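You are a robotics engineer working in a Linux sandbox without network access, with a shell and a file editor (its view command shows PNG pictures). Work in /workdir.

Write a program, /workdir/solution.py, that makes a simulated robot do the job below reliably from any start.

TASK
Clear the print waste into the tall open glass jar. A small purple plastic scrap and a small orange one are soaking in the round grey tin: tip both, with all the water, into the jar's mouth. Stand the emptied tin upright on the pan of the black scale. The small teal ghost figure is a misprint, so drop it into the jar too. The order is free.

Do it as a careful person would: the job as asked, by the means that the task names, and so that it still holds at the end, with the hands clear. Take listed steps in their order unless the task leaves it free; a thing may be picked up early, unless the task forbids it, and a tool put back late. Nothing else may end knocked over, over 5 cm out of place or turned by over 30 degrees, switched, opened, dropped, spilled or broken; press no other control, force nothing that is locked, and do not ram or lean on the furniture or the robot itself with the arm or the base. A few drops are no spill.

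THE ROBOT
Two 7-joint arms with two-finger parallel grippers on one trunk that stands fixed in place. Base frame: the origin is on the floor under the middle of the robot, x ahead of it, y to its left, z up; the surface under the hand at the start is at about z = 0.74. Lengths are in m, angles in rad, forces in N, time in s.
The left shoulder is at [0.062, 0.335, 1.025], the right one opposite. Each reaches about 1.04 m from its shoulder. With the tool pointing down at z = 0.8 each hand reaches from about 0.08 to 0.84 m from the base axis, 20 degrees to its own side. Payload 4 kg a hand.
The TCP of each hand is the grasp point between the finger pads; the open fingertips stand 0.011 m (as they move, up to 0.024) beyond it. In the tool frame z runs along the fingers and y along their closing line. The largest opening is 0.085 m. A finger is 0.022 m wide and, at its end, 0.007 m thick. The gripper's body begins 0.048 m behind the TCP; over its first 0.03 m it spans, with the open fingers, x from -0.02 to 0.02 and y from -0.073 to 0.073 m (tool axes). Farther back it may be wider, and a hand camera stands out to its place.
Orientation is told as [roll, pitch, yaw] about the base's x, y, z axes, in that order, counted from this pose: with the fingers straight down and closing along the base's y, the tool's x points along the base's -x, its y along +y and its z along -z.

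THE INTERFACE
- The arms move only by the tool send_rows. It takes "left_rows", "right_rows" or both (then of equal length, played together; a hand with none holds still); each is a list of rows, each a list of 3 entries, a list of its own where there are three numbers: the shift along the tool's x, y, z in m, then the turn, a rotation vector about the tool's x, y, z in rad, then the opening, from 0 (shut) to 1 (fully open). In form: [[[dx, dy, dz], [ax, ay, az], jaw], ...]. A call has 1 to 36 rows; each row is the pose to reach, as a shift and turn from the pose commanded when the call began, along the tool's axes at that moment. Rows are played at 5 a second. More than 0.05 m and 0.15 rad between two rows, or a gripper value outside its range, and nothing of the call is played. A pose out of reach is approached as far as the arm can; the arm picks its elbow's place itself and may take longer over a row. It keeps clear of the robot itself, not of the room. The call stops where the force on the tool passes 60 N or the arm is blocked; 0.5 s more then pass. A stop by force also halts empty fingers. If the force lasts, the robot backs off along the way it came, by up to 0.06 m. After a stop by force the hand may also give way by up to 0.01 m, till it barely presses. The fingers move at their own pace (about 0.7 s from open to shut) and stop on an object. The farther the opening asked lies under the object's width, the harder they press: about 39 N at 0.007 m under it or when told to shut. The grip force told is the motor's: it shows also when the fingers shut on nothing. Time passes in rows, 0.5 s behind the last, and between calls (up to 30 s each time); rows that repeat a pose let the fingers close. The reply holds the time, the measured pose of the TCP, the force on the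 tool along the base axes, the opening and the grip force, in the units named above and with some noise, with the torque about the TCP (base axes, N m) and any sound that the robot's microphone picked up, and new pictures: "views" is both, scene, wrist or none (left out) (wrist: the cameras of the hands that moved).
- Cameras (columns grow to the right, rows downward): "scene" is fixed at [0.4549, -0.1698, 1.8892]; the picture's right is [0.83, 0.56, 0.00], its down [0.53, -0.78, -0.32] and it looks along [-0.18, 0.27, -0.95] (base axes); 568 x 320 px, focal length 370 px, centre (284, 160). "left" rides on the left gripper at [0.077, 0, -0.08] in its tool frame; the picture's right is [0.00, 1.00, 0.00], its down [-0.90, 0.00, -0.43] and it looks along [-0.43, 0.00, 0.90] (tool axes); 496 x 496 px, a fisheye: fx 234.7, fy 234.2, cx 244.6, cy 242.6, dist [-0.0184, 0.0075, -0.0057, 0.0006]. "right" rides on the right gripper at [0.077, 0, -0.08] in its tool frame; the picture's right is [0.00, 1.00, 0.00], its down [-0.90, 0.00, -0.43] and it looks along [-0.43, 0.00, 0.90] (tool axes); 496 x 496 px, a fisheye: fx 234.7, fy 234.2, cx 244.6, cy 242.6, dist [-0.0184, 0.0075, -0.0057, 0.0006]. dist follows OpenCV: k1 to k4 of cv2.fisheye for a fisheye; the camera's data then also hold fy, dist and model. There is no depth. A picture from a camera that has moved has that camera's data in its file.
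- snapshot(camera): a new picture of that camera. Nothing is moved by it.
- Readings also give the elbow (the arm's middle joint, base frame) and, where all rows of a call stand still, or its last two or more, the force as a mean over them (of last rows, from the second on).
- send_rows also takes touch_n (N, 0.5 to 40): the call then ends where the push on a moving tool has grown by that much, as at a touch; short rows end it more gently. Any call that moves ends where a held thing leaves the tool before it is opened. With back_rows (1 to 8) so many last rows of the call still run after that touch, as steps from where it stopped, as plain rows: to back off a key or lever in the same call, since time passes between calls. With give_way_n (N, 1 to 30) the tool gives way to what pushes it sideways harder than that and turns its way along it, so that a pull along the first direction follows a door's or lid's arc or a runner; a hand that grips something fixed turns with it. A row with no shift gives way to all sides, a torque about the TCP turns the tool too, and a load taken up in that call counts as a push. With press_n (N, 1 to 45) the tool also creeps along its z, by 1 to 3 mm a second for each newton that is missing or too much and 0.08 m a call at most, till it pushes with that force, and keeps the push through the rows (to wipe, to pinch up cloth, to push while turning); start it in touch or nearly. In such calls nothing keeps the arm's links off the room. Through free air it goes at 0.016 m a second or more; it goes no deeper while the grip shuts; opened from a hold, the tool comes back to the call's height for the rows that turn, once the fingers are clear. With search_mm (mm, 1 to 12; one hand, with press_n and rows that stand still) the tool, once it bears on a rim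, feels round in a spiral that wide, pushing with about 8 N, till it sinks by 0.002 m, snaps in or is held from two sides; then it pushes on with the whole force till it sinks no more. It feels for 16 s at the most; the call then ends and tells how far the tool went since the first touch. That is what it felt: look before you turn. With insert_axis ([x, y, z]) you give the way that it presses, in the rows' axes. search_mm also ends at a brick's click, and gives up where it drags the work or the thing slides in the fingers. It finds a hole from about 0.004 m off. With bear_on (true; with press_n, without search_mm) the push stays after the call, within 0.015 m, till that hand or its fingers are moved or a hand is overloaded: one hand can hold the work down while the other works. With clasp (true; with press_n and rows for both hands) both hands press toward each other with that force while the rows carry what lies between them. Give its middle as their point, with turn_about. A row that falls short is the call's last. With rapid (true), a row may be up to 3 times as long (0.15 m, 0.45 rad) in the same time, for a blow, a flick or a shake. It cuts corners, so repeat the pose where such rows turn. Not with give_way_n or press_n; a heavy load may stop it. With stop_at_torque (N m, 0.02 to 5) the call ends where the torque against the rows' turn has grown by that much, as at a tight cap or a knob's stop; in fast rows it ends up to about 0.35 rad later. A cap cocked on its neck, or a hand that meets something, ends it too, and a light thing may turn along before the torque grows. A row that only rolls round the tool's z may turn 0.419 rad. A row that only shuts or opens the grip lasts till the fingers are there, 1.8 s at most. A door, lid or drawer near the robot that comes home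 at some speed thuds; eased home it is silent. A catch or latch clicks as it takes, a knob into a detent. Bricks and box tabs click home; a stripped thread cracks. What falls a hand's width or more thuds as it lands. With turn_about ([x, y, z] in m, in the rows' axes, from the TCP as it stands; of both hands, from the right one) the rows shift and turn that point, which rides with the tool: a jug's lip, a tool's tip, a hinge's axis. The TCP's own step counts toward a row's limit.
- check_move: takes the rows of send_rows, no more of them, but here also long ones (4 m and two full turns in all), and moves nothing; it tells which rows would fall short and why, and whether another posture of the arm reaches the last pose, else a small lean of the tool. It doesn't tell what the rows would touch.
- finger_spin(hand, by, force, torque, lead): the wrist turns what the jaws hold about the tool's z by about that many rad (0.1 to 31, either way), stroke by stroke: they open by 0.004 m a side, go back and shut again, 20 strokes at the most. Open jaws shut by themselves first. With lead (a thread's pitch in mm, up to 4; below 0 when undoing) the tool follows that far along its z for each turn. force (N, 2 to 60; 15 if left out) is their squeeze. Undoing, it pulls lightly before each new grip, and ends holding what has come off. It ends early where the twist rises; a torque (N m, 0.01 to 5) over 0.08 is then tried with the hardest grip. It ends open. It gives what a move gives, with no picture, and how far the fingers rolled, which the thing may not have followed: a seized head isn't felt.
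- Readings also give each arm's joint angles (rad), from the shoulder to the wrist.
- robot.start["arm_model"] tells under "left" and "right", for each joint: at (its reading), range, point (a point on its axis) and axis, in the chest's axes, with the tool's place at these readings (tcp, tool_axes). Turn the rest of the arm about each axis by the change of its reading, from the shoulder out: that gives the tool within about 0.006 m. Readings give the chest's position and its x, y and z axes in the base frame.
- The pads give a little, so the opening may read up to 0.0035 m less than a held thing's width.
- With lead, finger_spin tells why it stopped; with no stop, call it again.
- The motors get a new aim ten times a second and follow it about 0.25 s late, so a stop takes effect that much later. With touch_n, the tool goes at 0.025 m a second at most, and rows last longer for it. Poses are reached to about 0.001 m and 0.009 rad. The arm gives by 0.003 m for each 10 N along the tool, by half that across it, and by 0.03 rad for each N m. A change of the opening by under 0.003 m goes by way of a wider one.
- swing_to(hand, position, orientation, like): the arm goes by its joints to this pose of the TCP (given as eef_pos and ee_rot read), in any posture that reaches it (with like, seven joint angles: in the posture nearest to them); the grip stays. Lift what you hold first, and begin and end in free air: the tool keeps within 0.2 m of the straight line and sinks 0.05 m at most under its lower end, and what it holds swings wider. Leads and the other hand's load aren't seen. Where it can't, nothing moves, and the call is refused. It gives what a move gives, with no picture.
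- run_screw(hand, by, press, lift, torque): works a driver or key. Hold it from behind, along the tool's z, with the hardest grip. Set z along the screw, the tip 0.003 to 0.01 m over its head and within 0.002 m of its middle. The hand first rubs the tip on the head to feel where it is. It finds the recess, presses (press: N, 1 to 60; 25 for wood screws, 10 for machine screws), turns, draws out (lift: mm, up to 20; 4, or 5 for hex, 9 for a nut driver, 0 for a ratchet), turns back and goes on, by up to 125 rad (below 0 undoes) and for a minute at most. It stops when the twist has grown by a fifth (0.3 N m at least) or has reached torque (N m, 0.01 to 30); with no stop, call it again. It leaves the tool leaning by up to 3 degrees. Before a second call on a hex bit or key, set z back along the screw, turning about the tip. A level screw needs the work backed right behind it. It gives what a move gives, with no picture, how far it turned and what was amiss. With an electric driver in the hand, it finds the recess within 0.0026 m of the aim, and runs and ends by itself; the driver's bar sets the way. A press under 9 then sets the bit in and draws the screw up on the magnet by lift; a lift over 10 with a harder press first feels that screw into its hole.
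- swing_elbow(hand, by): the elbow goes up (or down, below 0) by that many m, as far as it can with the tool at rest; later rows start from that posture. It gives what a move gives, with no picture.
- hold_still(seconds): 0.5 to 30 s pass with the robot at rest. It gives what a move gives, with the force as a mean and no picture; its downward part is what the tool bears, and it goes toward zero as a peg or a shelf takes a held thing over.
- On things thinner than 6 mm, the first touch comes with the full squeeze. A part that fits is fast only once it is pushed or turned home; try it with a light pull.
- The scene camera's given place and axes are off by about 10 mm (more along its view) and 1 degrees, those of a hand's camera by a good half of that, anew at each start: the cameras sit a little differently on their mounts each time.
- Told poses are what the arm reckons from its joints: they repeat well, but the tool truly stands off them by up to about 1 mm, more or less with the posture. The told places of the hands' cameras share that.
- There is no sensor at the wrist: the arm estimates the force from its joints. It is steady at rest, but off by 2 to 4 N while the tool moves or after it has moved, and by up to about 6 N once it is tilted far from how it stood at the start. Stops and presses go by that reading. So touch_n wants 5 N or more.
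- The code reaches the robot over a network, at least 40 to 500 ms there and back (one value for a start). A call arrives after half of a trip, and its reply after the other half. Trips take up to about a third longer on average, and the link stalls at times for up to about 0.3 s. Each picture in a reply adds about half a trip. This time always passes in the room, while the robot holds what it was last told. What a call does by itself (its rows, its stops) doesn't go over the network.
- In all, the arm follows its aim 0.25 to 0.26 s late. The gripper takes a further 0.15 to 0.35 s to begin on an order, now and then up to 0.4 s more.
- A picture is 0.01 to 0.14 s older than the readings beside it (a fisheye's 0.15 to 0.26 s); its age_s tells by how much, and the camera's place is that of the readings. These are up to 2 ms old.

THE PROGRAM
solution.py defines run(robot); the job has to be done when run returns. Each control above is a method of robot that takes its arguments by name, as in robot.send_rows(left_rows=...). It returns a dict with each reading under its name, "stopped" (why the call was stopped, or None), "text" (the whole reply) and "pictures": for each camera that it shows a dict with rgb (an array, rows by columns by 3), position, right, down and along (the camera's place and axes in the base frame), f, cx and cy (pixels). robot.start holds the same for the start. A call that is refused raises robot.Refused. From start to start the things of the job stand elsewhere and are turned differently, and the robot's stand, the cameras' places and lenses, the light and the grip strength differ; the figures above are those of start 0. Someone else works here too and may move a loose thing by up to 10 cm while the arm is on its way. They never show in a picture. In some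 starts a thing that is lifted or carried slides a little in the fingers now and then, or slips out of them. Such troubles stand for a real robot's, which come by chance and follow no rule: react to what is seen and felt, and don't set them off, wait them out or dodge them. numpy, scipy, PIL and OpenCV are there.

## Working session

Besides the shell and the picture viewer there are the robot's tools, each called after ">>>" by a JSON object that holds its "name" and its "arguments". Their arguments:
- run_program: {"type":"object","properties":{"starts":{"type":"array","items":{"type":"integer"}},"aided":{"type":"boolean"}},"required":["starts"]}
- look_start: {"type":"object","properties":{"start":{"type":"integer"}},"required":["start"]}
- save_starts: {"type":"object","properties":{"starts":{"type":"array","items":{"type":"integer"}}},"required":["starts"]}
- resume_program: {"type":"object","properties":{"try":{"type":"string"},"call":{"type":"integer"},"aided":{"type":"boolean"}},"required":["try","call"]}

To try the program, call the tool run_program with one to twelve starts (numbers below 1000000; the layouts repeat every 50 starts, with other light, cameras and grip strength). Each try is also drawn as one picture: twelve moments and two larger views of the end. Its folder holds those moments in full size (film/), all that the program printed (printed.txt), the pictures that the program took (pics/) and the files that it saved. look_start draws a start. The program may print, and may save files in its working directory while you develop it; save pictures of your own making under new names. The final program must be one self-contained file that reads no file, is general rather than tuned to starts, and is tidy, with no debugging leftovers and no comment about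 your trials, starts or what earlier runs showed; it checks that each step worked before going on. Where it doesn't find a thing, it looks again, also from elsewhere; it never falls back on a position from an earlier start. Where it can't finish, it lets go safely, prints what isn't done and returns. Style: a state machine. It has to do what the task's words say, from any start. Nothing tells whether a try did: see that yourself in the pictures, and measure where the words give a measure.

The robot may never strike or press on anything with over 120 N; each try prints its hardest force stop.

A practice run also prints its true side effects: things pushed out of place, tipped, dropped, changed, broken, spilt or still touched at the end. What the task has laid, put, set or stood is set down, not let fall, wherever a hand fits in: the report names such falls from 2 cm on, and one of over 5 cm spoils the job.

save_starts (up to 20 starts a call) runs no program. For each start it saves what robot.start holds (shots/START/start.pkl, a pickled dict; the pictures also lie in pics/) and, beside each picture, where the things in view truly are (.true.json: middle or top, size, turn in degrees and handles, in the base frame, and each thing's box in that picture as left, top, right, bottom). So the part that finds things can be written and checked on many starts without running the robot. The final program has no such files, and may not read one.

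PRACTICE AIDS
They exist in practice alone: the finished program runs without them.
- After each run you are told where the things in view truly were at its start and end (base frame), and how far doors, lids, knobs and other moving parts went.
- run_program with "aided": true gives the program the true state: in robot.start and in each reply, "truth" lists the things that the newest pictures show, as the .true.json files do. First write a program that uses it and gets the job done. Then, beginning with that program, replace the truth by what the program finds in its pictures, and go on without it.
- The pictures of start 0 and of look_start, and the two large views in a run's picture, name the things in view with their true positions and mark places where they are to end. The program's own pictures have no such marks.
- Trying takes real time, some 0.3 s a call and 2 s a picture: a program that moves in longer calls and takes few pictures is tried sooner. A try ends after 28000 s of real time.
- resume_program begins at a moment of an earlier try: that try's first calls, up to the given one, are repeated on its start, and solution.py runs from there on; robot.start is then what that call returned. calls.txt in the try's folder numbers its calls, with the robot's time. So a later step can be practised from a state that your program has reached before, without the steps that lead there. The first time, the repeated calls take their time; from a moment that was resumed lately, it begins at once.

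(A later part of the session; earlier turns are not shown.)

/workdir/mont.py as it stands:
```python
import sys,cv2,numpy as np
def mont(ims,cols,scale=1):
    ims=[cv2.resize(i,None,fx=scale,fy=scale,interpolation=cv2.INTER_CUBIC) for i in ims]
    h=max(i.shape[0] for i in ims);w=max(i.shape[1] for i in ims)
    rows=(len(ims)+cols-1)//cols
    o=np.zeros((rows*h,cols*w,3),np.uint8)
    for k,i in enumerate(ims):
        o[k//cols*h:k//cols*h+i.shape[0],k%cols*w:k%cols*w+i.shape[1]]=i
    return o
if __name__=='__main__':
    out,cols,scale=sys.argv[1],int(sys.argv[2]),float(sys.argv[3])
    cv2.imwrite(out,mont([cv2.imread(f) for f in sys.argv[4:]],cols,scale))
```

View /workdir/v/a.png

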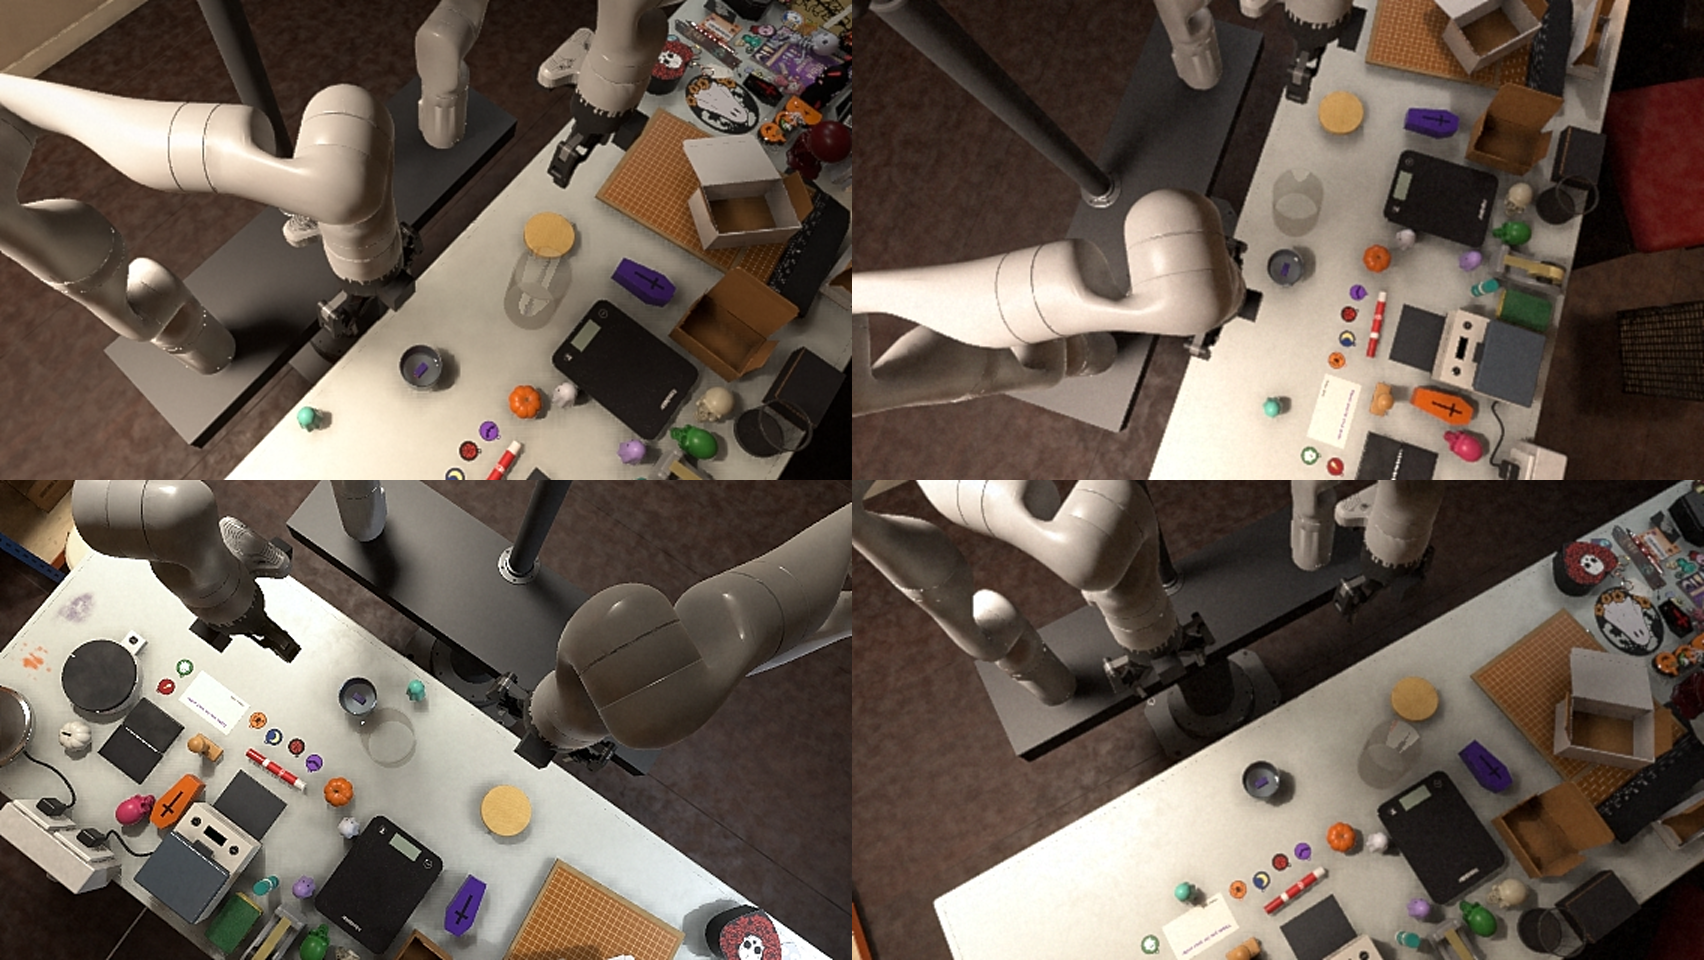

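View /workdir/v/b.png

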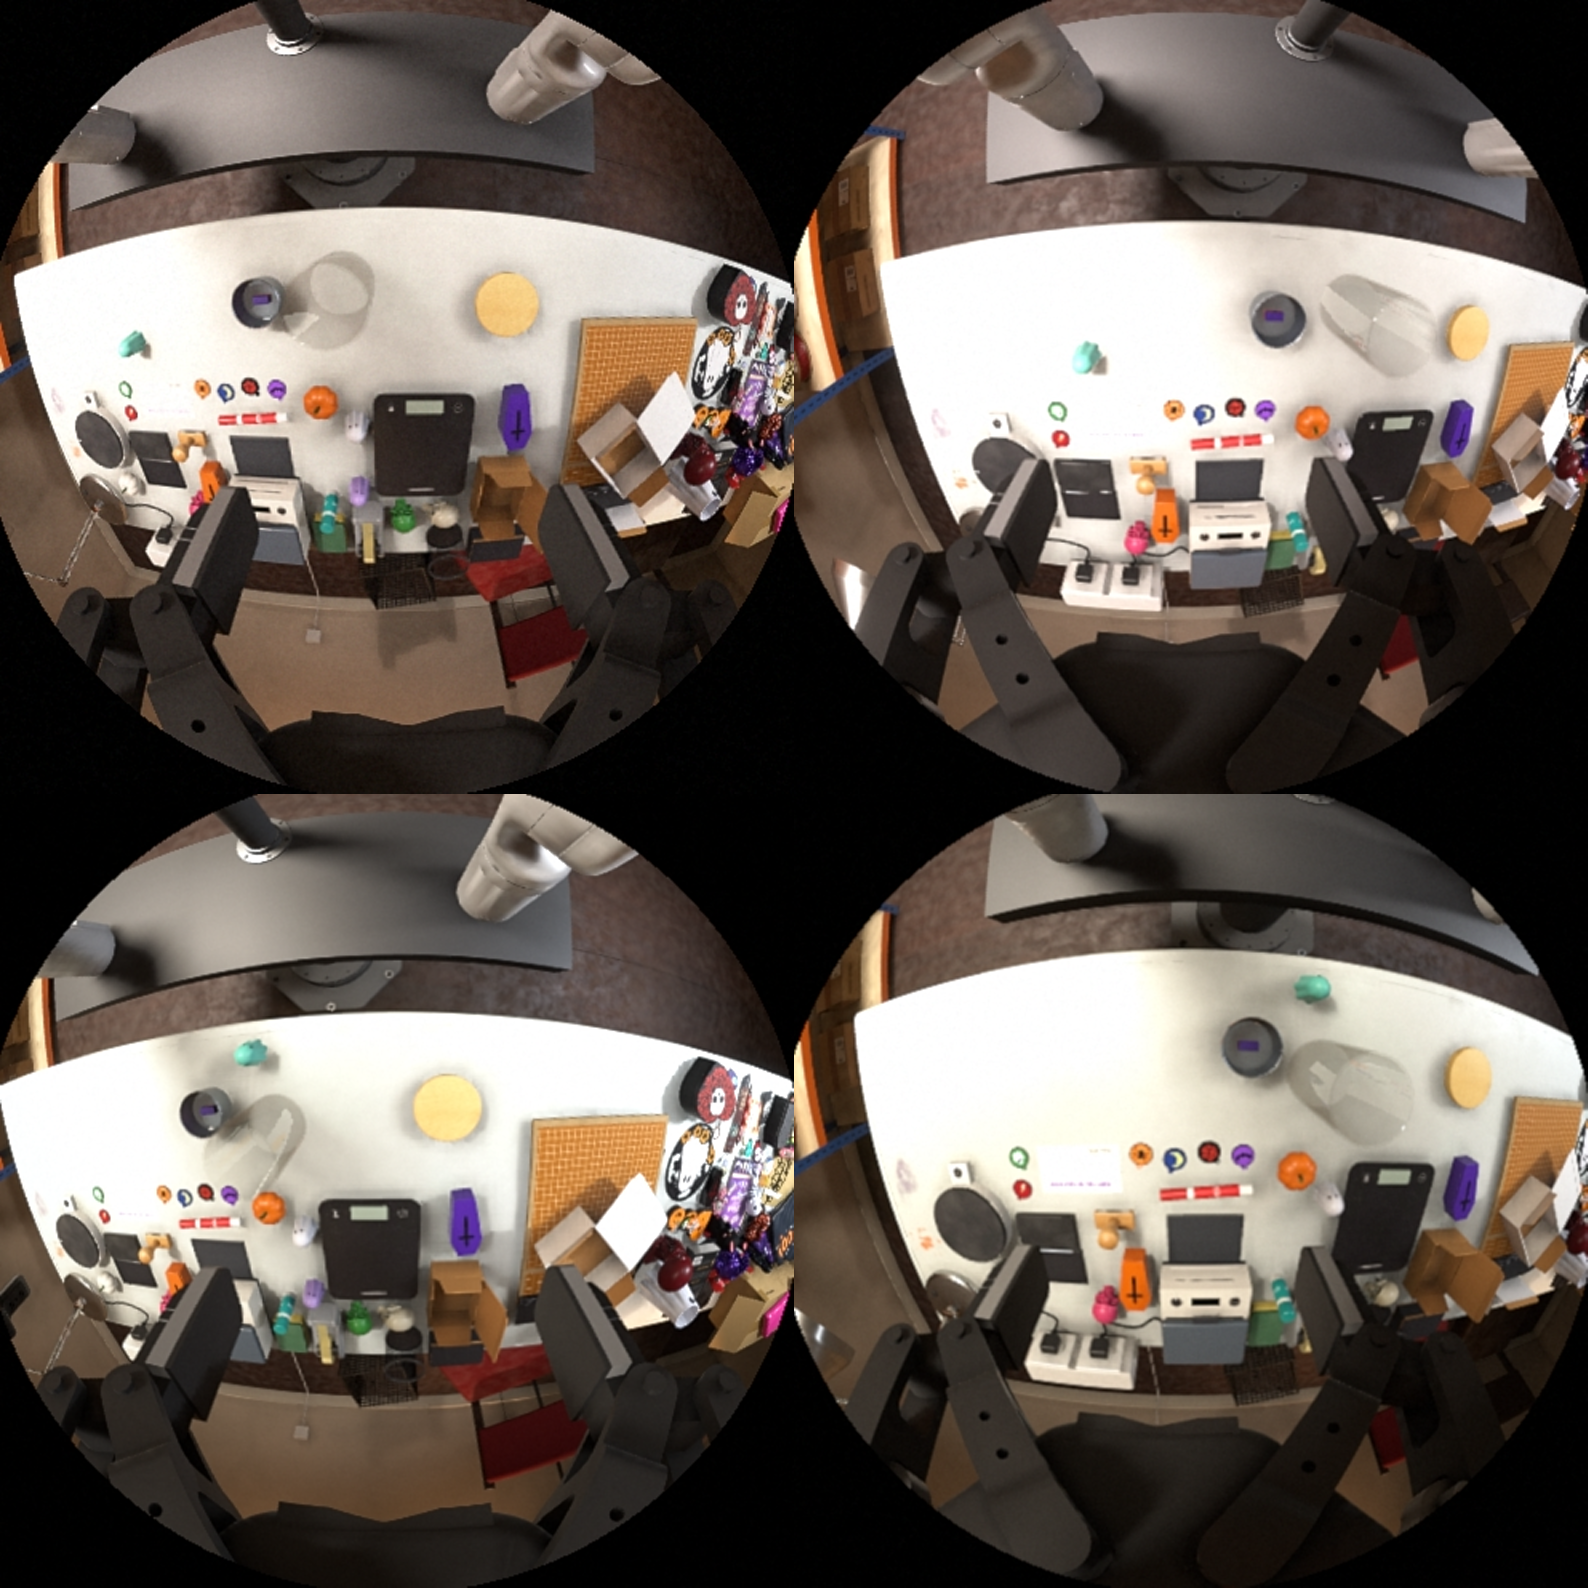

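```bash
cd /workdir; cat > lib0.py <<'E'
import numpy as np, cv2, pickle
from scipy.spatial.transform import Rotation as Rot
R0=np.diag([-1.,1.,-1.])
def rot_of(rpy): return Rot.from_euler('xyz',rpy).as_matrix()@R0
def rpy_of(R): return Rot.from_matrix(R@R0).as_euler('xyz')
def aim(heading,lean):
    c,s=np.cos(heading),np.sin(heading)
    z=np.array([c*np.sin(lean),s*np.sin(lean),-np.cos(lean)])
    x=np.array([c*np.cos(lean),s*np.cos(lean),np.sin(lean)])
    return np.column_stack([x,np.cross(z,x),z])
class Arm:
    def __init__(s,robot,side):
        s.robot=robot;s.side=side;s.jaw=1.0
        if not hasattr(Arm,'last'): Arm.last=robot.start
    @property
    def p(s): return np.array(Arm.last[s.side+'_eef_pos'])
    @property
    def R(s): return rot_of(Arm.last[s.side+'_ee_rot'])
    def rep(s,tag):
        r=Arm.last
        print(tag,r['time'],r['stopped'],[r.get(s.side+'_'+k) for k in('eef_pos','ee_rot','contact_force','wrist_torque','opening','grasp_force','joint angles','elbow')])
    def take(s,r):
        d=dict(Arm.last); d.update(r); Arm.last=d; return r
    def rows(s,poses,jaw):
        p,R=s.p,s.R
        return [[list(R.T@(q-p)),list(Rot.from_matrix(R.T@Q).as_rotvec()),jaw] for q,Q in poses]
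    def play(s,poses,jaw=None,**kw):
        if jaw is not None: s.jaw=jaw
        for i in range(0,len(poses),36):
            r=s.take(s.robot.send_rows(**{s.side+'_rows':s.rows(poses[i:i+36],s.jaw)},**kw))
            if r['stopped']: print('STOP',r['text']); break
        return r
    def line(s,p,R,step=0.03,turn=0.1):
        p0,Ra=s.p,s.R
        w=Rot.from_matrix(R@Ra.T).as_rotvec()
        n=max(1,int(np.ceil(max(np.linalg.norm(p-p0)/step,np.linalg.norm(w)/turn))))
        return [(p0+(p-p0)*t,Rot.from_rotvec(w*t).as_matrix()@Ra) for t in np.arange(1,n+1)/n]
    def go(s,p,R=None,step=0.03,turn=0.1,jaw=None,**kw):
        return s.play(s.line(np.array(p,float),s.R if R is None else R,step,turn),jaw,**kw)
def truth(r):
    t=r.get('truth')
    return {x['name']:x for x in (t if isinstance(t,list) else t.get('things',[]))}
E
cat lib0.py > solution.py; cat >> solution.py <<'E'
def run(robot):
    print(robot.start['truth'])
    T=truth(robot.start)
    tin=np.array(T['scrap tin']['centre']);jar=np.array(T['glass storage jar']['centre']);gh=np.array(T['small ghost figurine']['centre']);pan=np.array(T['postal scale pan']['top'])
    L=Arm(robot,'left');A=Arm(robot,'right')
    L.go([0.35,0.55,1.2]);L.rep('park')
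    r=A.take(robot.swing_to(hand='right',position=[0.38,-0.15,1.08],orientation=list(rpy_of(aim(0.5,0.3)))));A.rep('swing');print(r['text'])
    def snap(c='right'):
        r=robot.snapshot(camera=c); print(r['text'], list(r.keys())); print([(k,v.get('centre'),v.get('size'),v.get('foot_top_z')) for k,v in truth(r).items()])
    snap();snap('scene')
    A.go([gh[0],gh[1],0.86],aim(0.5,0.0));A.rep('ghost');snap()
    A.go([tin[0],tin[1],0.86],aim(0.7,0.87));A.rep('tin');snap();snap('scene');snap('left')
    A.go([tin[0],tin[1],1.0],aim(0.7,0.87))
    A.go([jar[0],jar[1],1.0],aim(1.2,0.87));A.rep('jar');snap()
    A.go([jar[0],jar[1]-0.12,0.95],aim(1.5,0.87));A.rep('jar');snap()
    A.go([0.5,0.0,1.0],aim(0.7,0.87))
    A.go([pan[0],pan[1],0.9],aim(0.7,0.87));A.rep('pan');snap();snap('scene')
E
```

```text
(no output)
```

>>> {"name": "run_program", "arguments": {"starts": [0], "aided": true}}

```text
start 0: the program ran to its end; ended at 27 s after 19 calls; force stops 0; side effects: none; picture: runs/003_start0/film.png
truly, at the start (base frame, m): broken-off print support middle [0.38, -0.05, 0.759], turned -90.0 degrees; glass storage jar middle [0.298, 0.183, 0.822], turned 90.0 degrees; scrap tin middle [0.38, -0.05, 0.765], turned -90.0 degrees; postal scale pan top [0.668, 0.2, 0.758], turned -90.0 degrees; small ghost figurine middle [0.306, -0.243, 0.769], turned 85.0 degrees; rose charm middle [0.535, -0.095, 0.741], turned -50.0 degrees; bat charm middle [0.541, -0.047, 0.741], turned -80.0 degrees; printed pumpkin middle [0.555, 0.03, 0.767], turned -90.0 degrees
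truly, at the end (base frame, m): broken-off print support middle [0.38, -0.05, 0.759], turned -90.0 degrees; glass storage jar middle [0.298, 0.183, 0.822], turned 90.0 degrees; scrap tin middle [0.38, -0.05, 0.765], turned -90.0 degrees; postal scale pan top [0.668, 0.2, 0.758], turned -90.0 degrees; small ghost figurine middle [0.306, -0.243, 0.769], turned 85.0 degrees; postal scale middle [0.65, 0.2, 0.749], turned -90.0 degrees; right dust flap of the brown mailer box middle [0.678, 0.354, 0.81], turned to 96.0 degrees (shut 0.0, open 200.0); power key of the postal scale middle [0.564, 0.255, 0.759], slid to -0.0 (shut 0.0, open 0.002); small ghost figurine middle [0.599, 0.087, 0.769], turned -78.0 degrees; small ghost figurine middle [0.741, 0.085, 0.769], turned -98.0 degrees; small skull figurine middle [0.804, 0.243, 0.765], turned -12.0 degrees; small skull figurine middle [0.81, 0.169, 0.765], turned -80.0 degrees; glue stick cap middle [0.77, 0.03, 0.824], turned -90.0 degrees; small coffin box lid middle [0.585, 0.361, 0.772], turned -90.0 degrees; brown mailer box middle [0.744, 0.351, 0.766], turned 179.0 degrees; left dust flap of the brown mailer box middle [0.812, 0.352, 0.81], turned to 100.0 degrees (shut 0.0, open 200.0)
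truly, parts that move: right dust flap of the large white mailer box turns from 0 (shut) to 200 (open) degrees: 125 at the start, 125 to 125 on the way, 125 at the end; key of the turntable slides from 0 (shut) to 2 (open) mm: -0 at the start, -0 to -0 on the way, -0 at the end; postal scale tare button slides from 0 (shut) to 2 (open) mm: -0 at the start, -0 to -0 on the way, -0 at the end; power key of the postal scale slides from 0 (shut) to 2 (open) mm: -0 at the start, -0 to -0 on the way, -0 at the end; power key of the label printer slides from 0 (shut) to 2 (open) mm: -0 at the start, -0 to -0 on the way, -0 at the end; right dust flap of the brown mailer box turns from 0 (shut) to 200 (open) degrees: 96 at the start, 96 to 96 on the way, 96 at the end; left dust flap of the brown mailer box turns from 0 (shut) to 200 (open) degrees: 100 at the start, 100 to 100 on the way, 100 at the end
 ('spider charm', [0.539, -0.194, 0.741], [0.034, 0.04, 0.003], [0.74, 0.743]), ('marker pen cap', [0.597, -0.148, 0.749], [0.018, 0.018, 0.04], [0.739, 0.759])]
pan 26.8 None [[0.6679, 0.2005, 0.8994], [0.009, 0.869, -2.438], [3.1, 0.7, 0.3], [0.06, 0.25, 0.17], 0.0853, 0.0, [-2.086, -0.986, -2.407, 1.346, -1.66, 0.438, 1.25], [0.219, -0.0137, 1.2531]]
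taken ['stopped', 'text', 'taken', 'truth', 'pictures']
[('broken-off print support', [0.38, -0.05, 0.759], [0.026, 0.013, 0.01], [0.754, 0.764]), ('glass storage jar', [0.298, 0.183, 0.822], [0.1, 0.1, 0.164], [0.74, 0.904]), ('scrap tin', [0.38, -0.05, 0.765], [0.076, 0.074, 0.05], [0.74, 0.79]), ('postal scale pan', None, [0.146, 0.14], None), ('small ghost figurine', [0.741, 0.085, 0.769], [0.042, 0.041, 0.058], [0.74, 0.798]), ('postal scale', [0.65, 0.2, 0.749], [0.17, 0.22, 0.018], [0.74, 0.758]), ('right dust flap of the brown mailer box', [0.678, 0.354, 0.81], None, None), ('power key of the postal scale', [0.564, 0.255, 0.759], None, None), ('small skull figurine', [0.81, 0.169, 0.765], [0.048, 0.077, 0.051], [0.738, 0.793]), ('glue stick cap', [0.77, 0.03, 0.824], [0.025, 0.025, 0.027], [0.81, 0.837]), ('small coffin box lid', [0.585, 0.361, 0.772], [0.054, 0.113, 0.011], [0.767, 0.778]), ('brown mailer box', [0.744, 0.351, 0.766], [0.13, 0.09, 0.052], [0.74, 0.792]), ('left dust flap of the brown mailer box', [0.812, 0.352, 0.81], None, None)]
taken ['stopped', 'text', 'taken', 'truth', 'pictures']
[('broken-off print support', [0.38, -0.05, 0.759], [0.026, 0.013, 0.01], [0.754, 0.764]), ('glass storage jar', [0.298, 0.183, 0.822], [0.1, 0.1, 0.164], [0.74, 0.904]), ('scrap tin', [0.38, -0.05, 0.765], [0.076, 0.074, 0.05], [0.74, 0.79]), ('postal scale pan', None, [0.146, 0.14], None), ('small ghost figurine', [0.741, 0.085, 0.769], [0.042, 0.041, 0.058], [0.74, 0.798]), ('postal scale', [0.65, 0.2, 0.749], [0.17, 0.22, 0.018], [0.74, 0.758]), ('right dust flap of the brown mailer box', [0.678, 0.354, 0.81], None, None), ('power key of the postal scale', [0.564, 0.255, 0.759], None, None), ('small skull figurine', [0.81, 0.169, 0.765], [0.048, 0.077, 0.051],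 [0.738, 0.793]), ('glue stick cap', [0.77, 0.03, 0.824], [0.025, 0.025, 0.027], [0.81, 0.837]), ('small coffin box lid', [0.585, 0.361, 0.772], [0.054, 0.113, 0.011], [0.767, 0.778]), ('brown mailer box', [0.744, 0.351, 0.766], [0.13, 0.09, 0.052], [0.74, 0.792]), ('left dust flap of the brown mailer box', [0.812, 0.352, 0.81], None, None)]
```

```bash
cd /workdir; ls runs/003_start0 runs/003_start0/*/; grep -v "^\[(" runs/003_start0/printed.txt | cut -c1-400; cat runs/003_start0/calls.txt | cut -c1-200
```

```text
runs/003_start0:
calls.txt
film
film.png
pics
printed.txt
solution.py

runs/003_start0/film/:
00_0s.png
01_10s.png
02_10s.png
03_11s.png
04_15s.png
05_15s.png
06_22s.png
07_22s.png
08_27s.png
09_27s.png
10_27s.png
11_27s.png

runs/003_start0/pics/:
000_left.json
000_left.png
000_right.json
000_right.png
000_scene.json
000_scene.png
004_right.json
004_right.png
005_scene.json
005_scene.png
007_right.json
007_right.png
009_right.json
009_right.png
010_scene.json
010_scene.png
011_left.json
011_left.png
014_right.json
014_right.png
017_right.json
017_right.png
021_right.json
021_right.png
022_scene.json
022_scene.png
[{'name': 'broken-off print support', 'centre': [0.38, -0.05, 0.759], 'size': [0.026, 0.013, 0.01], 'yaw': -90.0, 'tilt': 0, 'foot_top_z': [0.754, 0.764]}, {'name': 'glass storage jar', 'centre': [0.298, 0.183, 0.822], 'size': [0.1, 0.1, 0.164], 'yaw': 90.0, 'tilt': 0, 'foot_top_z': [0.74, 0.904]}, {'name': 'scrap tin', 'centre': [0.38, -0.05, 0.765], 'size': [0.076, 0.074, 0.05], 'yaw': -90.0, 't
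park 4.1 None [[0.3502, 0.5506, 1.1996], [-0.004, 0.0, 0.0], [1.2, -0.4, -1.8], [-0.08, 0.5, -0.04], 0.0853, 0.3, [1.58, -0.646, 1.229, 1.243, 0.682, 2.035, 3.063], [0.072, 0.578, 1.364]]
swing 10.4 None [[0.3797, -0.1499, 1.0802], [0.0, 0.302, -2.642], [1.4, 0.9, 1.7], [-0.16, 0.22, 0.04], 0.0853, 0.1, [-1.122, -0.342, -1.192, 1.841, -0.473, 1.175, 0.536], [-0.0121, -0.2019, 1.4192]]
time: 10.4
left_eef_pos: [0.3501, 0.5501, 1.1999]
left_ee_rot: [0.0, 0.0, 0.002]
left_contact_force: [1.6, 0.4, -2.0]
left_wrist_torque: [-0.09, 0.6, -0.15]
left_opening: 0.0853
left_grasp_force: 0.1
left_joint angles: [1.58, -0.642, 1.229, 1.244, 0.682, 2.033, 3.063]
left_elbow: [0.072, 0.5769, 1.365]
right_eef_pos: [0.3797, -0.1499, 1.0802]
right_ee_rot: [0.0, 0.302, -2.642]
right_contact_force: [1.4, 0.9, 1.7]
right_wrist_torque: [-0.16, 0.22, 0.04]
right_opening: 0.0853
right_grasp_force: 0.1
right_joint angles: [-1.122, -0.342, -1.192, 1.841, -0.473, 1.175, 0.536]
right_elbow: [-0.0121, -0.2019, 1.4192]
chest position: [-0.0002, 0.0, 1.0248]
chest axes: [[1.0, 0.0, 0.0], [0.0, 1.0, 0.0], [0.0, 0.0, 1.0]]
taken ['stopped', 'text', 'taken', 'truth', 'pictures']
taken ['stopped', 'text', 'taken', 'truth', 'pictures']
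ghost 13.0 None [[0.3056, -0.2438, 0.8593], [0.003, 0.002, -2.639], [1.9, -0.8, 3.3], [0.22, 0.28, -0.05], 0.0853, 0.0, [-1.93, -0.457, -1.904, 2.335, -0.651, 0.756, 1.0], [0.1141, -0.1461, 1.4]]
taken ['stopped', 'text', 'taken', 'truth', 'pictures']
tin 15.2 None [[0.3447, -0.1439, 0.8604], [-0.028, 0.441, -2.555], [2.2, -1.4, 0.5], [0.29, 0.27, 0.16], 0.0853, 0.2, [-1.913, -0.358, -2.145, 2.527, -1.651, 0.436, 1.824], [0.097, -0.1811, 1.417]]
taken ['stopped', 'text', 'taken', 'truth', 'pictures']
taken ['stopped', 'text', 'taken', 'truth', 'pictures']
taken ['stopped', 'text', 'taken', 'truth', 'pictures']
jar 20.1 None [[0.297, 0.183, 0.9991], [0.002, 0.869, -1.941], [3.2, 0.4, 0.7], [0.09, 0.29, 0.39], 0.0853, 0.0, [-1.501, -0.363, -2.358, 2.098, -1.869, 0.414, 1.894], [0.033, -0.1779, 1.417]]
taken ['stopped', 'text', 'taken', 'truth', 'pictures']
jar 21.8 None [[0.2978, 0.0629, 0.9516], [0.004, 0.873, -1.637], [0.7, -0.1, 2.9], [-0.02, 0.06, 0.46], 0.0853, 0.1, [-1.915, -0.405, -2.26, 2.337, -1.67, 1.023, 2.407], [0.103, -0.1641, 1.4101]]
taken ['stopped', 'text', 'taken', 'truth', 'pictures']
pan 26.8 None [[0.6679, 0.2005, 0.8994], [0.009, 0.869, -2.438], [3.1, 0.7, 0.3], [0.06, 0.25, 0.17], 0.0853, 0.0, [-2.086, -0.986, -2.407, 1.346, -1.66, 0.438, 1.25], [0.219, -0.0137, 1.2531]]
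taken ['stopped', 'text', 'taken', 'truth', 'pictures']
taken ['stopped', 'text', 'taken', 'truth', 'pictures']
1 4.1 s send_rows
2 10.4 s swing_to
3 10.4 s snapshot
4 10.6 s snapshot
5 13.0 s send_rows
6 13.0 s snapshot
7 15.2 s send_rows
8 15.3 s snapshot
9 15.4 s snapshot
10 15.5 s snapshot
11 17.5 s send_rows
12 20.1 s send_rows
13 20.2 s snapshot
14 21.8 s send_rows
15 21.8 s snapshot
16 24.3 s send_rows
17 26.8 s send_rows
18 26.9 s snapshot
19 27.0 s snapshot
```

View /workdir/runs/003_start0/film.png

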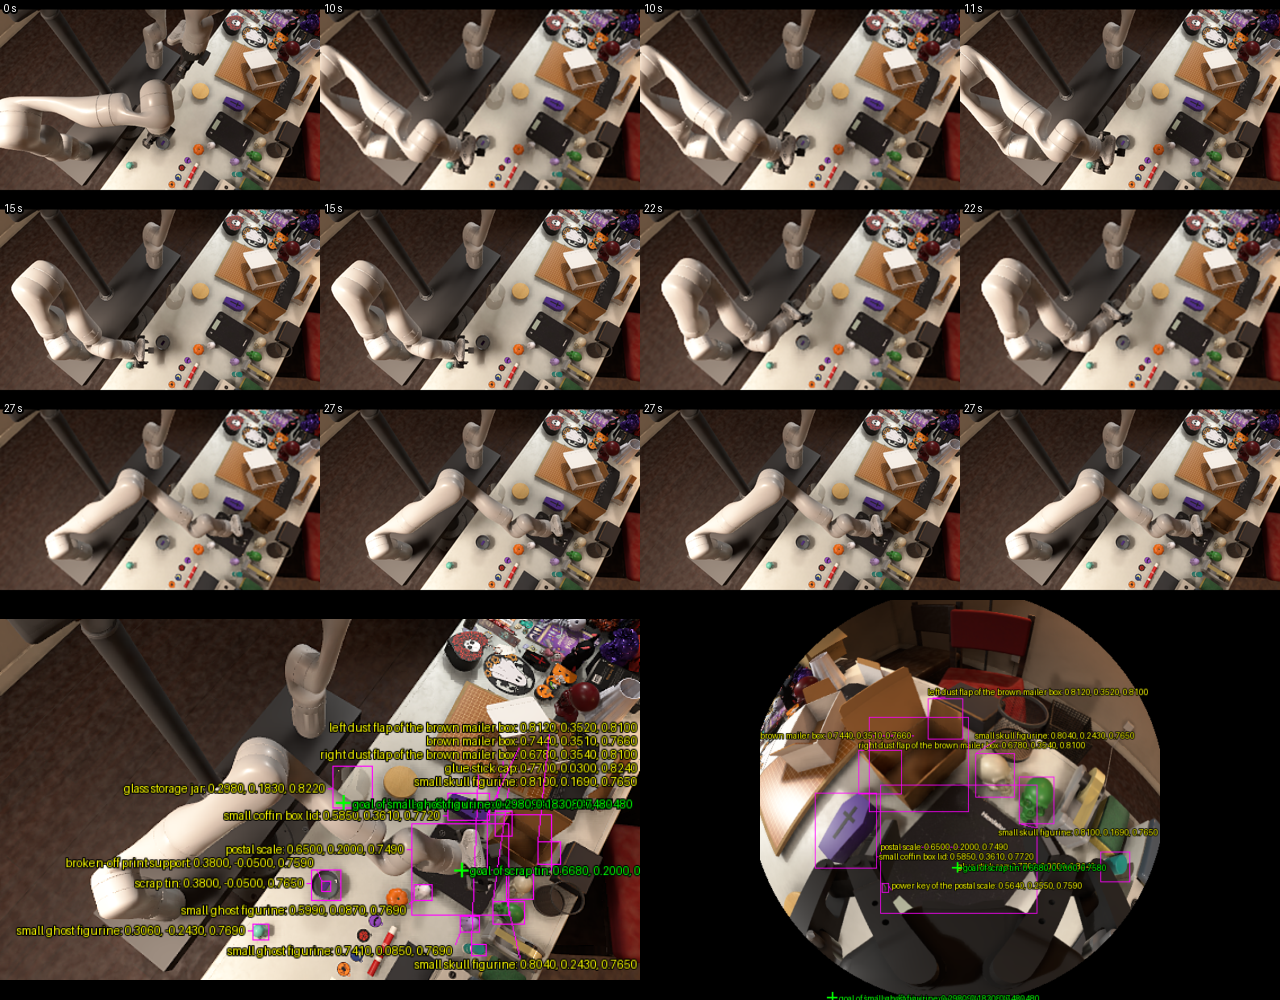

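```bash
cd /workdir; python3 mont.py v/a.png 2 1.6 runs/003_start0/pics/{007,009,014,017}_right.png
```

```text
(no output)
```

View /workdir/v/a.png

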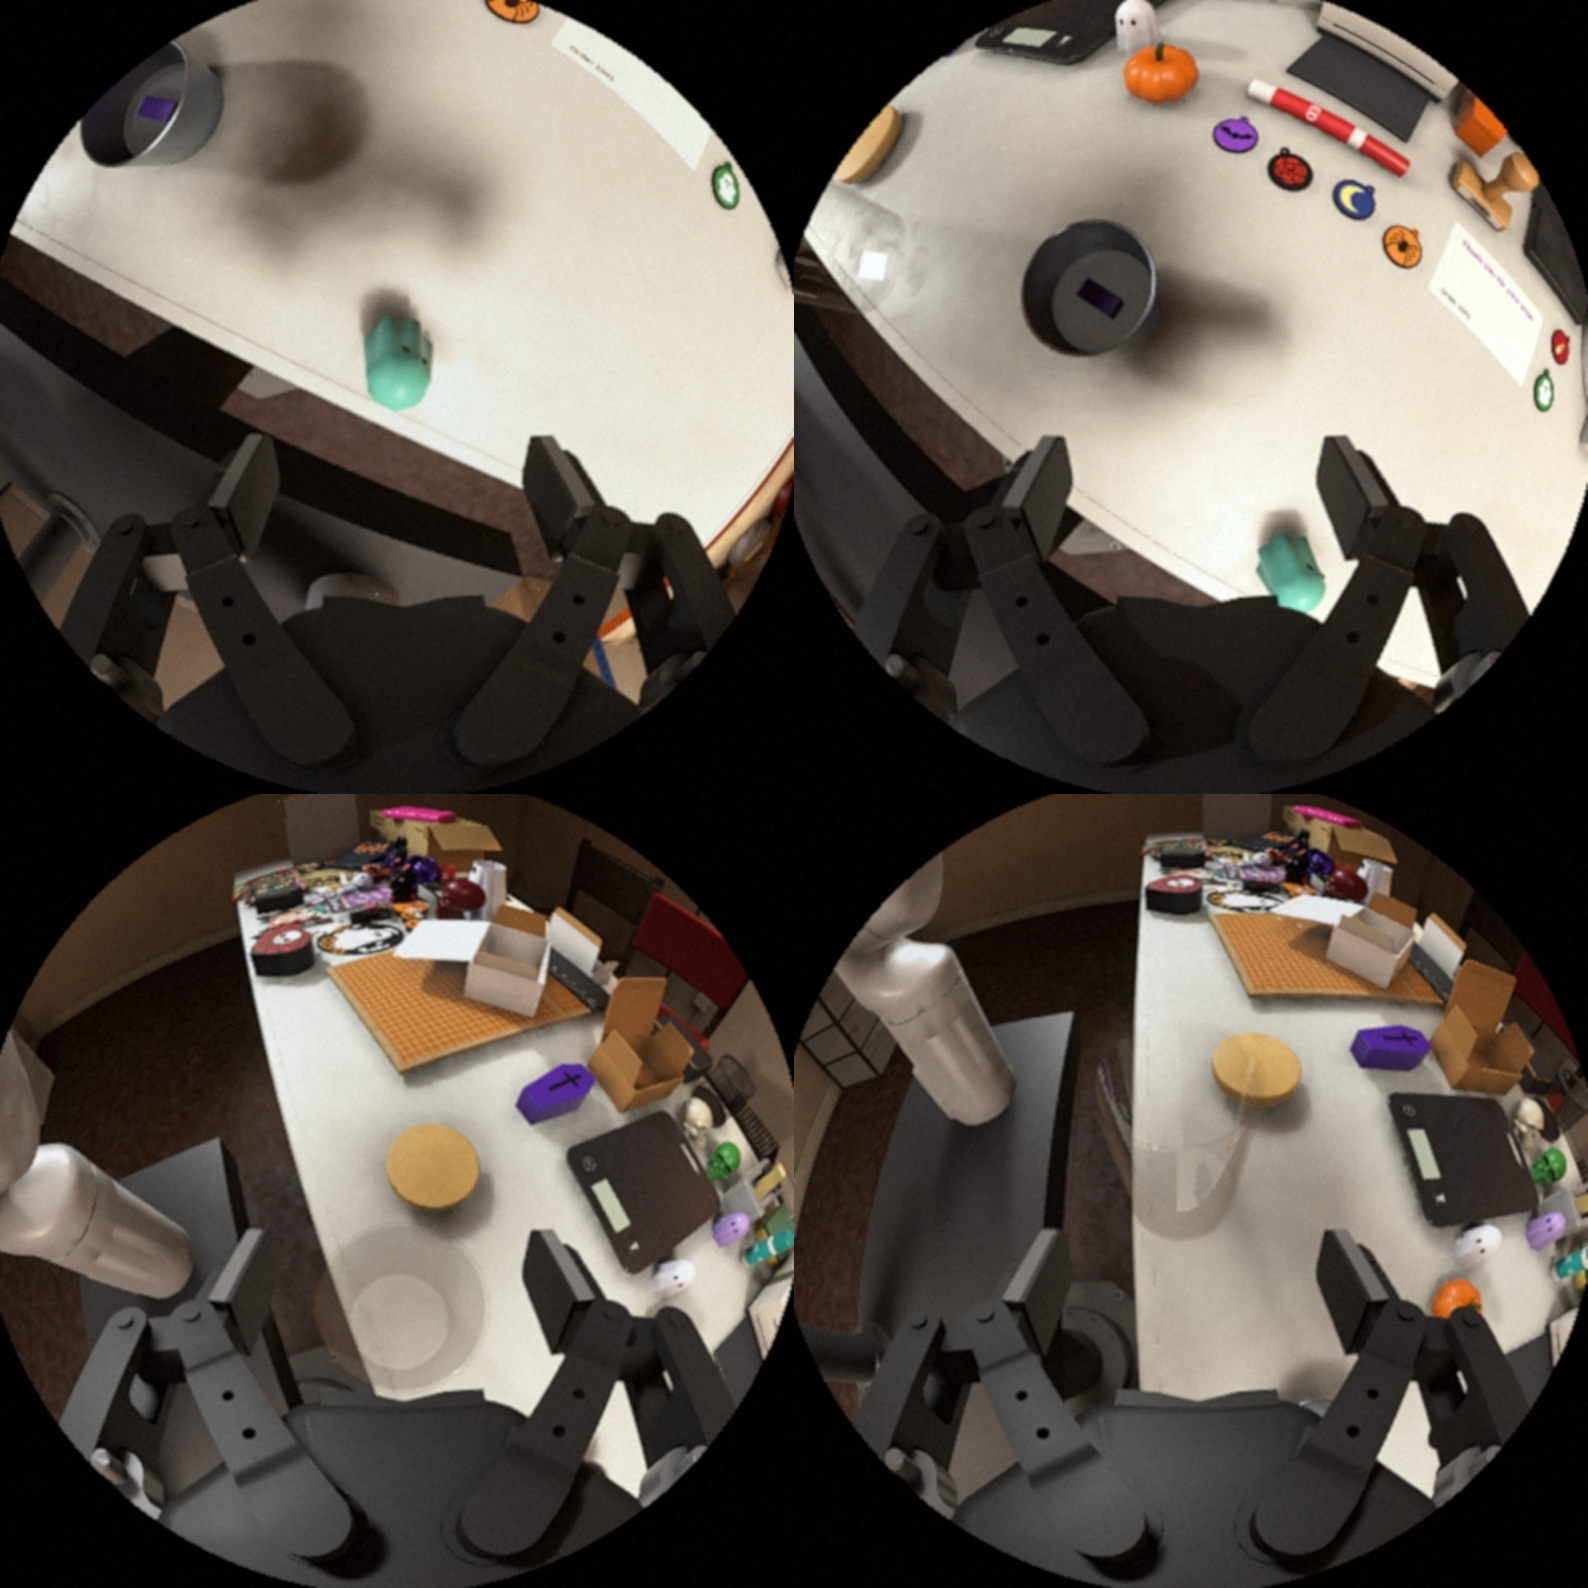

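```bash
cd /workdir; python3 - <<'E'
import pickle,numpy as np
exec(open('lib0.py').read())
for i in range(0,35,2):
    s=pickle.load(open(f'shots/{i}/start.pkl','rb'))
    o=''
    for h in('right',):
        c=s['pictures'][h];R=rot_of(s[h+'_ee_rot']);p=np.array(s[h+'_eef_pos'])
        o+=f"{np.round(R.T@(c['position']-p),3)} {np.round(R.T@c['along'],2)} {np.round(R.T@c['right'],2)} {c['f']} {c['cx']} {c['cy']} {c['rgb'].shape} {c.get('model')} {c['dist']} {s['right_joint angles']}"
    print(i,o)
E
cat lib0.py > solution.py; cat >> solution.py <<'E'
def run(robot):
    T=truth(robot.start)
    tin=np.array(T['scrap tin']['centre']);jar=np.array(T['glass storage jar']['centre']);gh=np.array(T['small ghost figurine']['centre']);pan=np.array(T['postal scale pan']['top'])
    L=Arm(robot,'left');A=Arm(robot,'right')
    L.go([0.45,0.55,1.1],rot_of([-0.9,0,0]));L.rep('park')
    def snap(*cs):
        for c in cs or ['right']:
            r=robot.snapshot(camera=c)
        print('   ',[(v['name'][-8:],v.get('centre'),v.get('tilt')) for v in r['truth'] if any(w in v['name'] for w in('print ','tin','jar','ghost','scrap'))])
    A.go([0.42,-0.15,1.08],aim(np.pi/2,0),turn=0.14);A.rep('turn')
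    h=0.0
    A.go([gh[0],gh[1],0.95],aim(h,0),turn=0.14);A.rep('over')
    A.go([gh[0],gh[1],0.772],step=0.02);A.rep('down');snap()
    A.play([(A.p,A.R)]*2,jaw=0);A.rep('shut');snap()
    A.go([gh[0],gh[1],0.97],step=0.02);A.rep('up')
    A.go([jar[0],jar[1],0.97],aim(0.7,0));A.rep('jar');snap()
    A.go([jar[0],jar[1],0.905],step=0.01);A.rep('in');snap('right','left')
    r=A.play([(A.p,A.R)]*2,jaw=0.62);A.rep('open');print(r['text'][-300:],list(r));snap()
    A.go([jar[0],jar[1],1.0],step=0.02);snap()
    al=np.radians(50);h=np.arctan2(*(jar-tin)[1::-1])
    Rg=aim(h,al);pg=np.array([tin[0],tin[1],0.768])
    r=robot.check_move(right_rows=A.rows([(pg-Rg[:,2]*0.07+[0,0,0.15],Rg),(pg,Rg),(pg+[1,0,0],Rg),(pg,aim(0.7,al))],1));print(r)
    A.go(pg-Rg[:,2]*0.07+[0,0,0.17],Rg,jaw=1);A.rep('pre')
    A.go(pg-Rg[:,2]*0.07,Rg);A.rep('pre');snap()
    A.go(pg,Rg,step=0.01);A.rep('at');snap()
    A.play([(A.p,A.R)]*2,jaw=0);A.rep('shut');snap()
    lip=Rg.T@(np.array([tin[0]+0.037*np.cos(h),tin[1]+0.037*np.sin(h),0.79])-pg)
    A.go(pg+[0,0,0.2],step=0.015);A.rep('lift');snap()
    rad=np.arctan2(jar[1]+0.335,jar[0]-0.06)
    hp=rad-np.radians(110)
    def pour(h,t):
        R=aim(h,al-t)
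        q=np.array([jar[0]-0.012*np.cos(h),jar[1]-0.012*np.sin(h),0.904+0.015+0.05*max(0,np.cos(t))])
        return q-R@lip,R
    A.go(*pour(h,0),step=0.015);A.rep('over');snap()
    t1=np.radians(30)
    A.play([pour(h,t) for t in np.linspace(0,t1,9)[1:]]);A.rep('t1')
    A.play([pour(x,t1) for x in np.linspace(h,hp,30)[1:]]);A.rep('yaw');snap('right','left')
    for a,b in((30,55),(55,75),(75,95),(95,115),(115,135)):
        r=A.play([pour(hp,t) for t in np.radians(np.linspace(a,b,11)[1:])]);A.rep('pour%d'%b);print(r['text'][-200:] if 'sound' in r['text'] else '');snap('right','left')
    snap('scene')
    A.play([pour(hp,t) for t in np.radians(np.linspace(135,30,16)[1:])]);A.rep('back')
    hs=np.arctan2(pan[1]+0.335,pan[0]-0.06)
    A.play([pour(x,t1) for x in np.linspace(hp,hs,20)[1:]]);A.rep('yaw')
    A.go(A.p+[0,0,0.03],aim(hs,al));snap()
    A.go([pan[0],pan[1],A.p[2]]);A.rep('pan');snap()
    A.go([pan[0],pan[1],0.80],step=0.02);A.rep('pan');snap()
    r=A.go([pan[0],pan[1],0.78],step=0.002,touch_n=6);A.rep('touch')
    A.play([(A.p,A.R)]*2,jaw=1);A.rep('open');snap()
    A.go(A.p-A.R[:,2]*0.07,step=0.01)
    A.go(A.p+[0,0,0.15]);snap()
E
```

```text
0 [ 0.076 -0.    -0.081] [-0.43 -0.    0.9 ] [-0.  1.  0.] 234.7 244.6 242.6 (496, 496, 3) fisheye [-0.0184  0.0075 -0.0057  0.0006] [0.7, 0.223, 0.002, 1.255, 0.0, 1.663, 2.443]
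2 [ 0.077  0.001 -0.081] [-0.43 -0.    0.9 ] [-0.  1. -0.] 234.7 244.6 242.6 (496, 496, 3) fisheye [-0.0184  0.0075 -0.0057  0.0006] [-0.227, 0.223, -0.763, 1.319, 0.154, 1.658, 2.632]
4 [ 0.077 -0.    -0.081] [-0.43  0.    0.9 ] [0. 1. 0.] 234.7 244.6 242.6 (496, 496, 3) fisheye [-0.0184  0.0075 -0.0057  0.0006] [0.421, 0.003, -0.086, 1.431, 0.0, 1.709, 2.634]
6 [ 0.077 -0.001 -0.081] [-0.43  0.    0.9 ] [-0.  1. -0.] 234.7 244.6 242.6 (496, 496, 3) fisheye [-0.0184  0.0075 -0.0057  0.0006] [0.754, 0.314, 0.031, 0.892, -0.01, 1.936, 2.414]
8 [ 0.077  0.001 -0.081] [-0.43 -0.    0.9 ] [-0.  1.  0.] 234.7 244.6 242.6 (496, 496, 3) fisheye [-0.0184  0.0075 -0.0057  0.0006] [0.625, 0.152, -0.019, 1.342, 0.003, 1.646, 2.498]
10 [ 0.077 -0.001 -0.081] [-0.43 -0.    0.9 ] [-0.  1.  0.] 234.7 244.6 242.6 (496, 496, 3) fisheye [-0.0184  0.0075 -0.0057  0.0006] [0.506, 0.0, 0.024, 1.25, 0.0, 1.892, 2.662]
12 [ 0.077 -0.    -0.081] [-0.43 -0.    0.9 ] [-0.  1.  0.] 234.7 244.6 242.6 (496, 496, 3) fisheye [-0.0184  0.0075 -0.0057  0.0006] [0.663, 0.195, -0.014, 1.22, 0.002, 1.724, 2.466]
14 [ 0.077  0.001 -0.081] [-0.43  0.    0.9 ] [-0.  1. -0.] 234.7 244.6 242.6 (496, 496, 3) fisheye [-0.0184  0.0075 -0.0057  0.0006] [0.529, 0.033, -0.005, 1.381, 0.0, 1.728, 2.608]
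16 [ 0.077  0.001 -0.08 ] [-0.43  0.    0.9 ] [-0.  1. -0.] 234.7 244.6 242.6 (496, 496, 3) fisheye [-0.0184  0.0075 -0.0057  0.0006] [0.56, 0.094, -0.009, 1.197, 0.002, 1.85, 2.573]
18 [ 0.077 -0.001 -0.081] [-0.43 -0.    0.9 ] [0. 1. 0.] 234.7 244.6 242.6 (496, 496, 3) fisheye [-0.0184  0.0075 -0.0057  0.0006] [0.667, 0.234, -0.058, 1.241, 0.014, 1.667, 2.421]
20 [ 0.078 -0.    -0.081] [-0.43  0.    0.9 ] [-0.  1. -0.] 234.7 244.6 242.6 (496, 496, 3) fisheye [-0.0184  0.0075 -0.0057  0.0006] [0.574, 0.145, -0.065, 1.271, 0.009, 1.726, 2.505]
22 [ 0.076 -0.    -0.081] [-0.43 -0.    0.9 ] [-0.  1.  0.] 234.7 244.6 242.6 (496, 496, 3) fisheye [-0.0184  0.0075 -0.0057  0.0006] [0.642, 0.127, 0.026, 1.374, -0.003, 1.642, 2.525]
24 [ 0.077  0.    -0.081] [-0.43  0.    0.9 ] [ 0.  1. -0.] 234.7 244.6 242.6 (496, 496, 3) fisheye [-0.0184  0.0075 -0.0057  0.0006] [-0.145, 0.22, -0.668, 1.311, 0.136, 1.658, 2.639]
26 [ 0.077 -0.    -0.08 ] [-0.43 -0.    0.9 ] [0. 1. 0.] 234.7 244.6 242.6 (496, 496, 3) fisheye [-0.0184  0.0075 -0.0057  0.0006] [0.628, 0.187, -0.037, 1.166, 0.007, 1.787, 2.478]
28 [ 0.077 -0.    -0.08 ] [-0.43 -0.    0.9 ] [-0.  1.  0.] 234.7 244.6 242.6 (496, 496, 3) fisheye [-0.0184  0.0075 -0.0057  0.0006] [0.492, 0.115, -0.138, 1.386, 0.016, 1.639, 2.515]
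30 [ 0.077 -0.    -0.081] [-0.43 -0.    0.9 ] [-0.  1.  0.] 234.7 244.6 242.6 (496, 496, 3) fisheye [-0.0184  0.0075 -0.0057  0.0006] [0.52, 0.044, -0.014, 1.299, 0.0, 1.799, 2.608]
32 [ 0.076  0.    -0.081] [-0.43  0.    0.9 ] [-0.  1. -0.] 234.7 244.6 242.6 (496, 496, 3) fisheye [-0.0184  0.0075 -0.0057  0.0006] [0.527, 0.026, 0.017, 1.257, 0.0, 1.859, 2.634]
34 [ 0.078 -0.    -0.081] [-0.43  0.    0.9 ] [ 0.  1. -0.] 234.7 244.6 242.6 (496, 496, 3) fisheye [-0.0184  0.0075 -0.0057  0.0006] [0.398, 0.108, -0.229, 1.398, 0.024, 1.637, 2.519]
```

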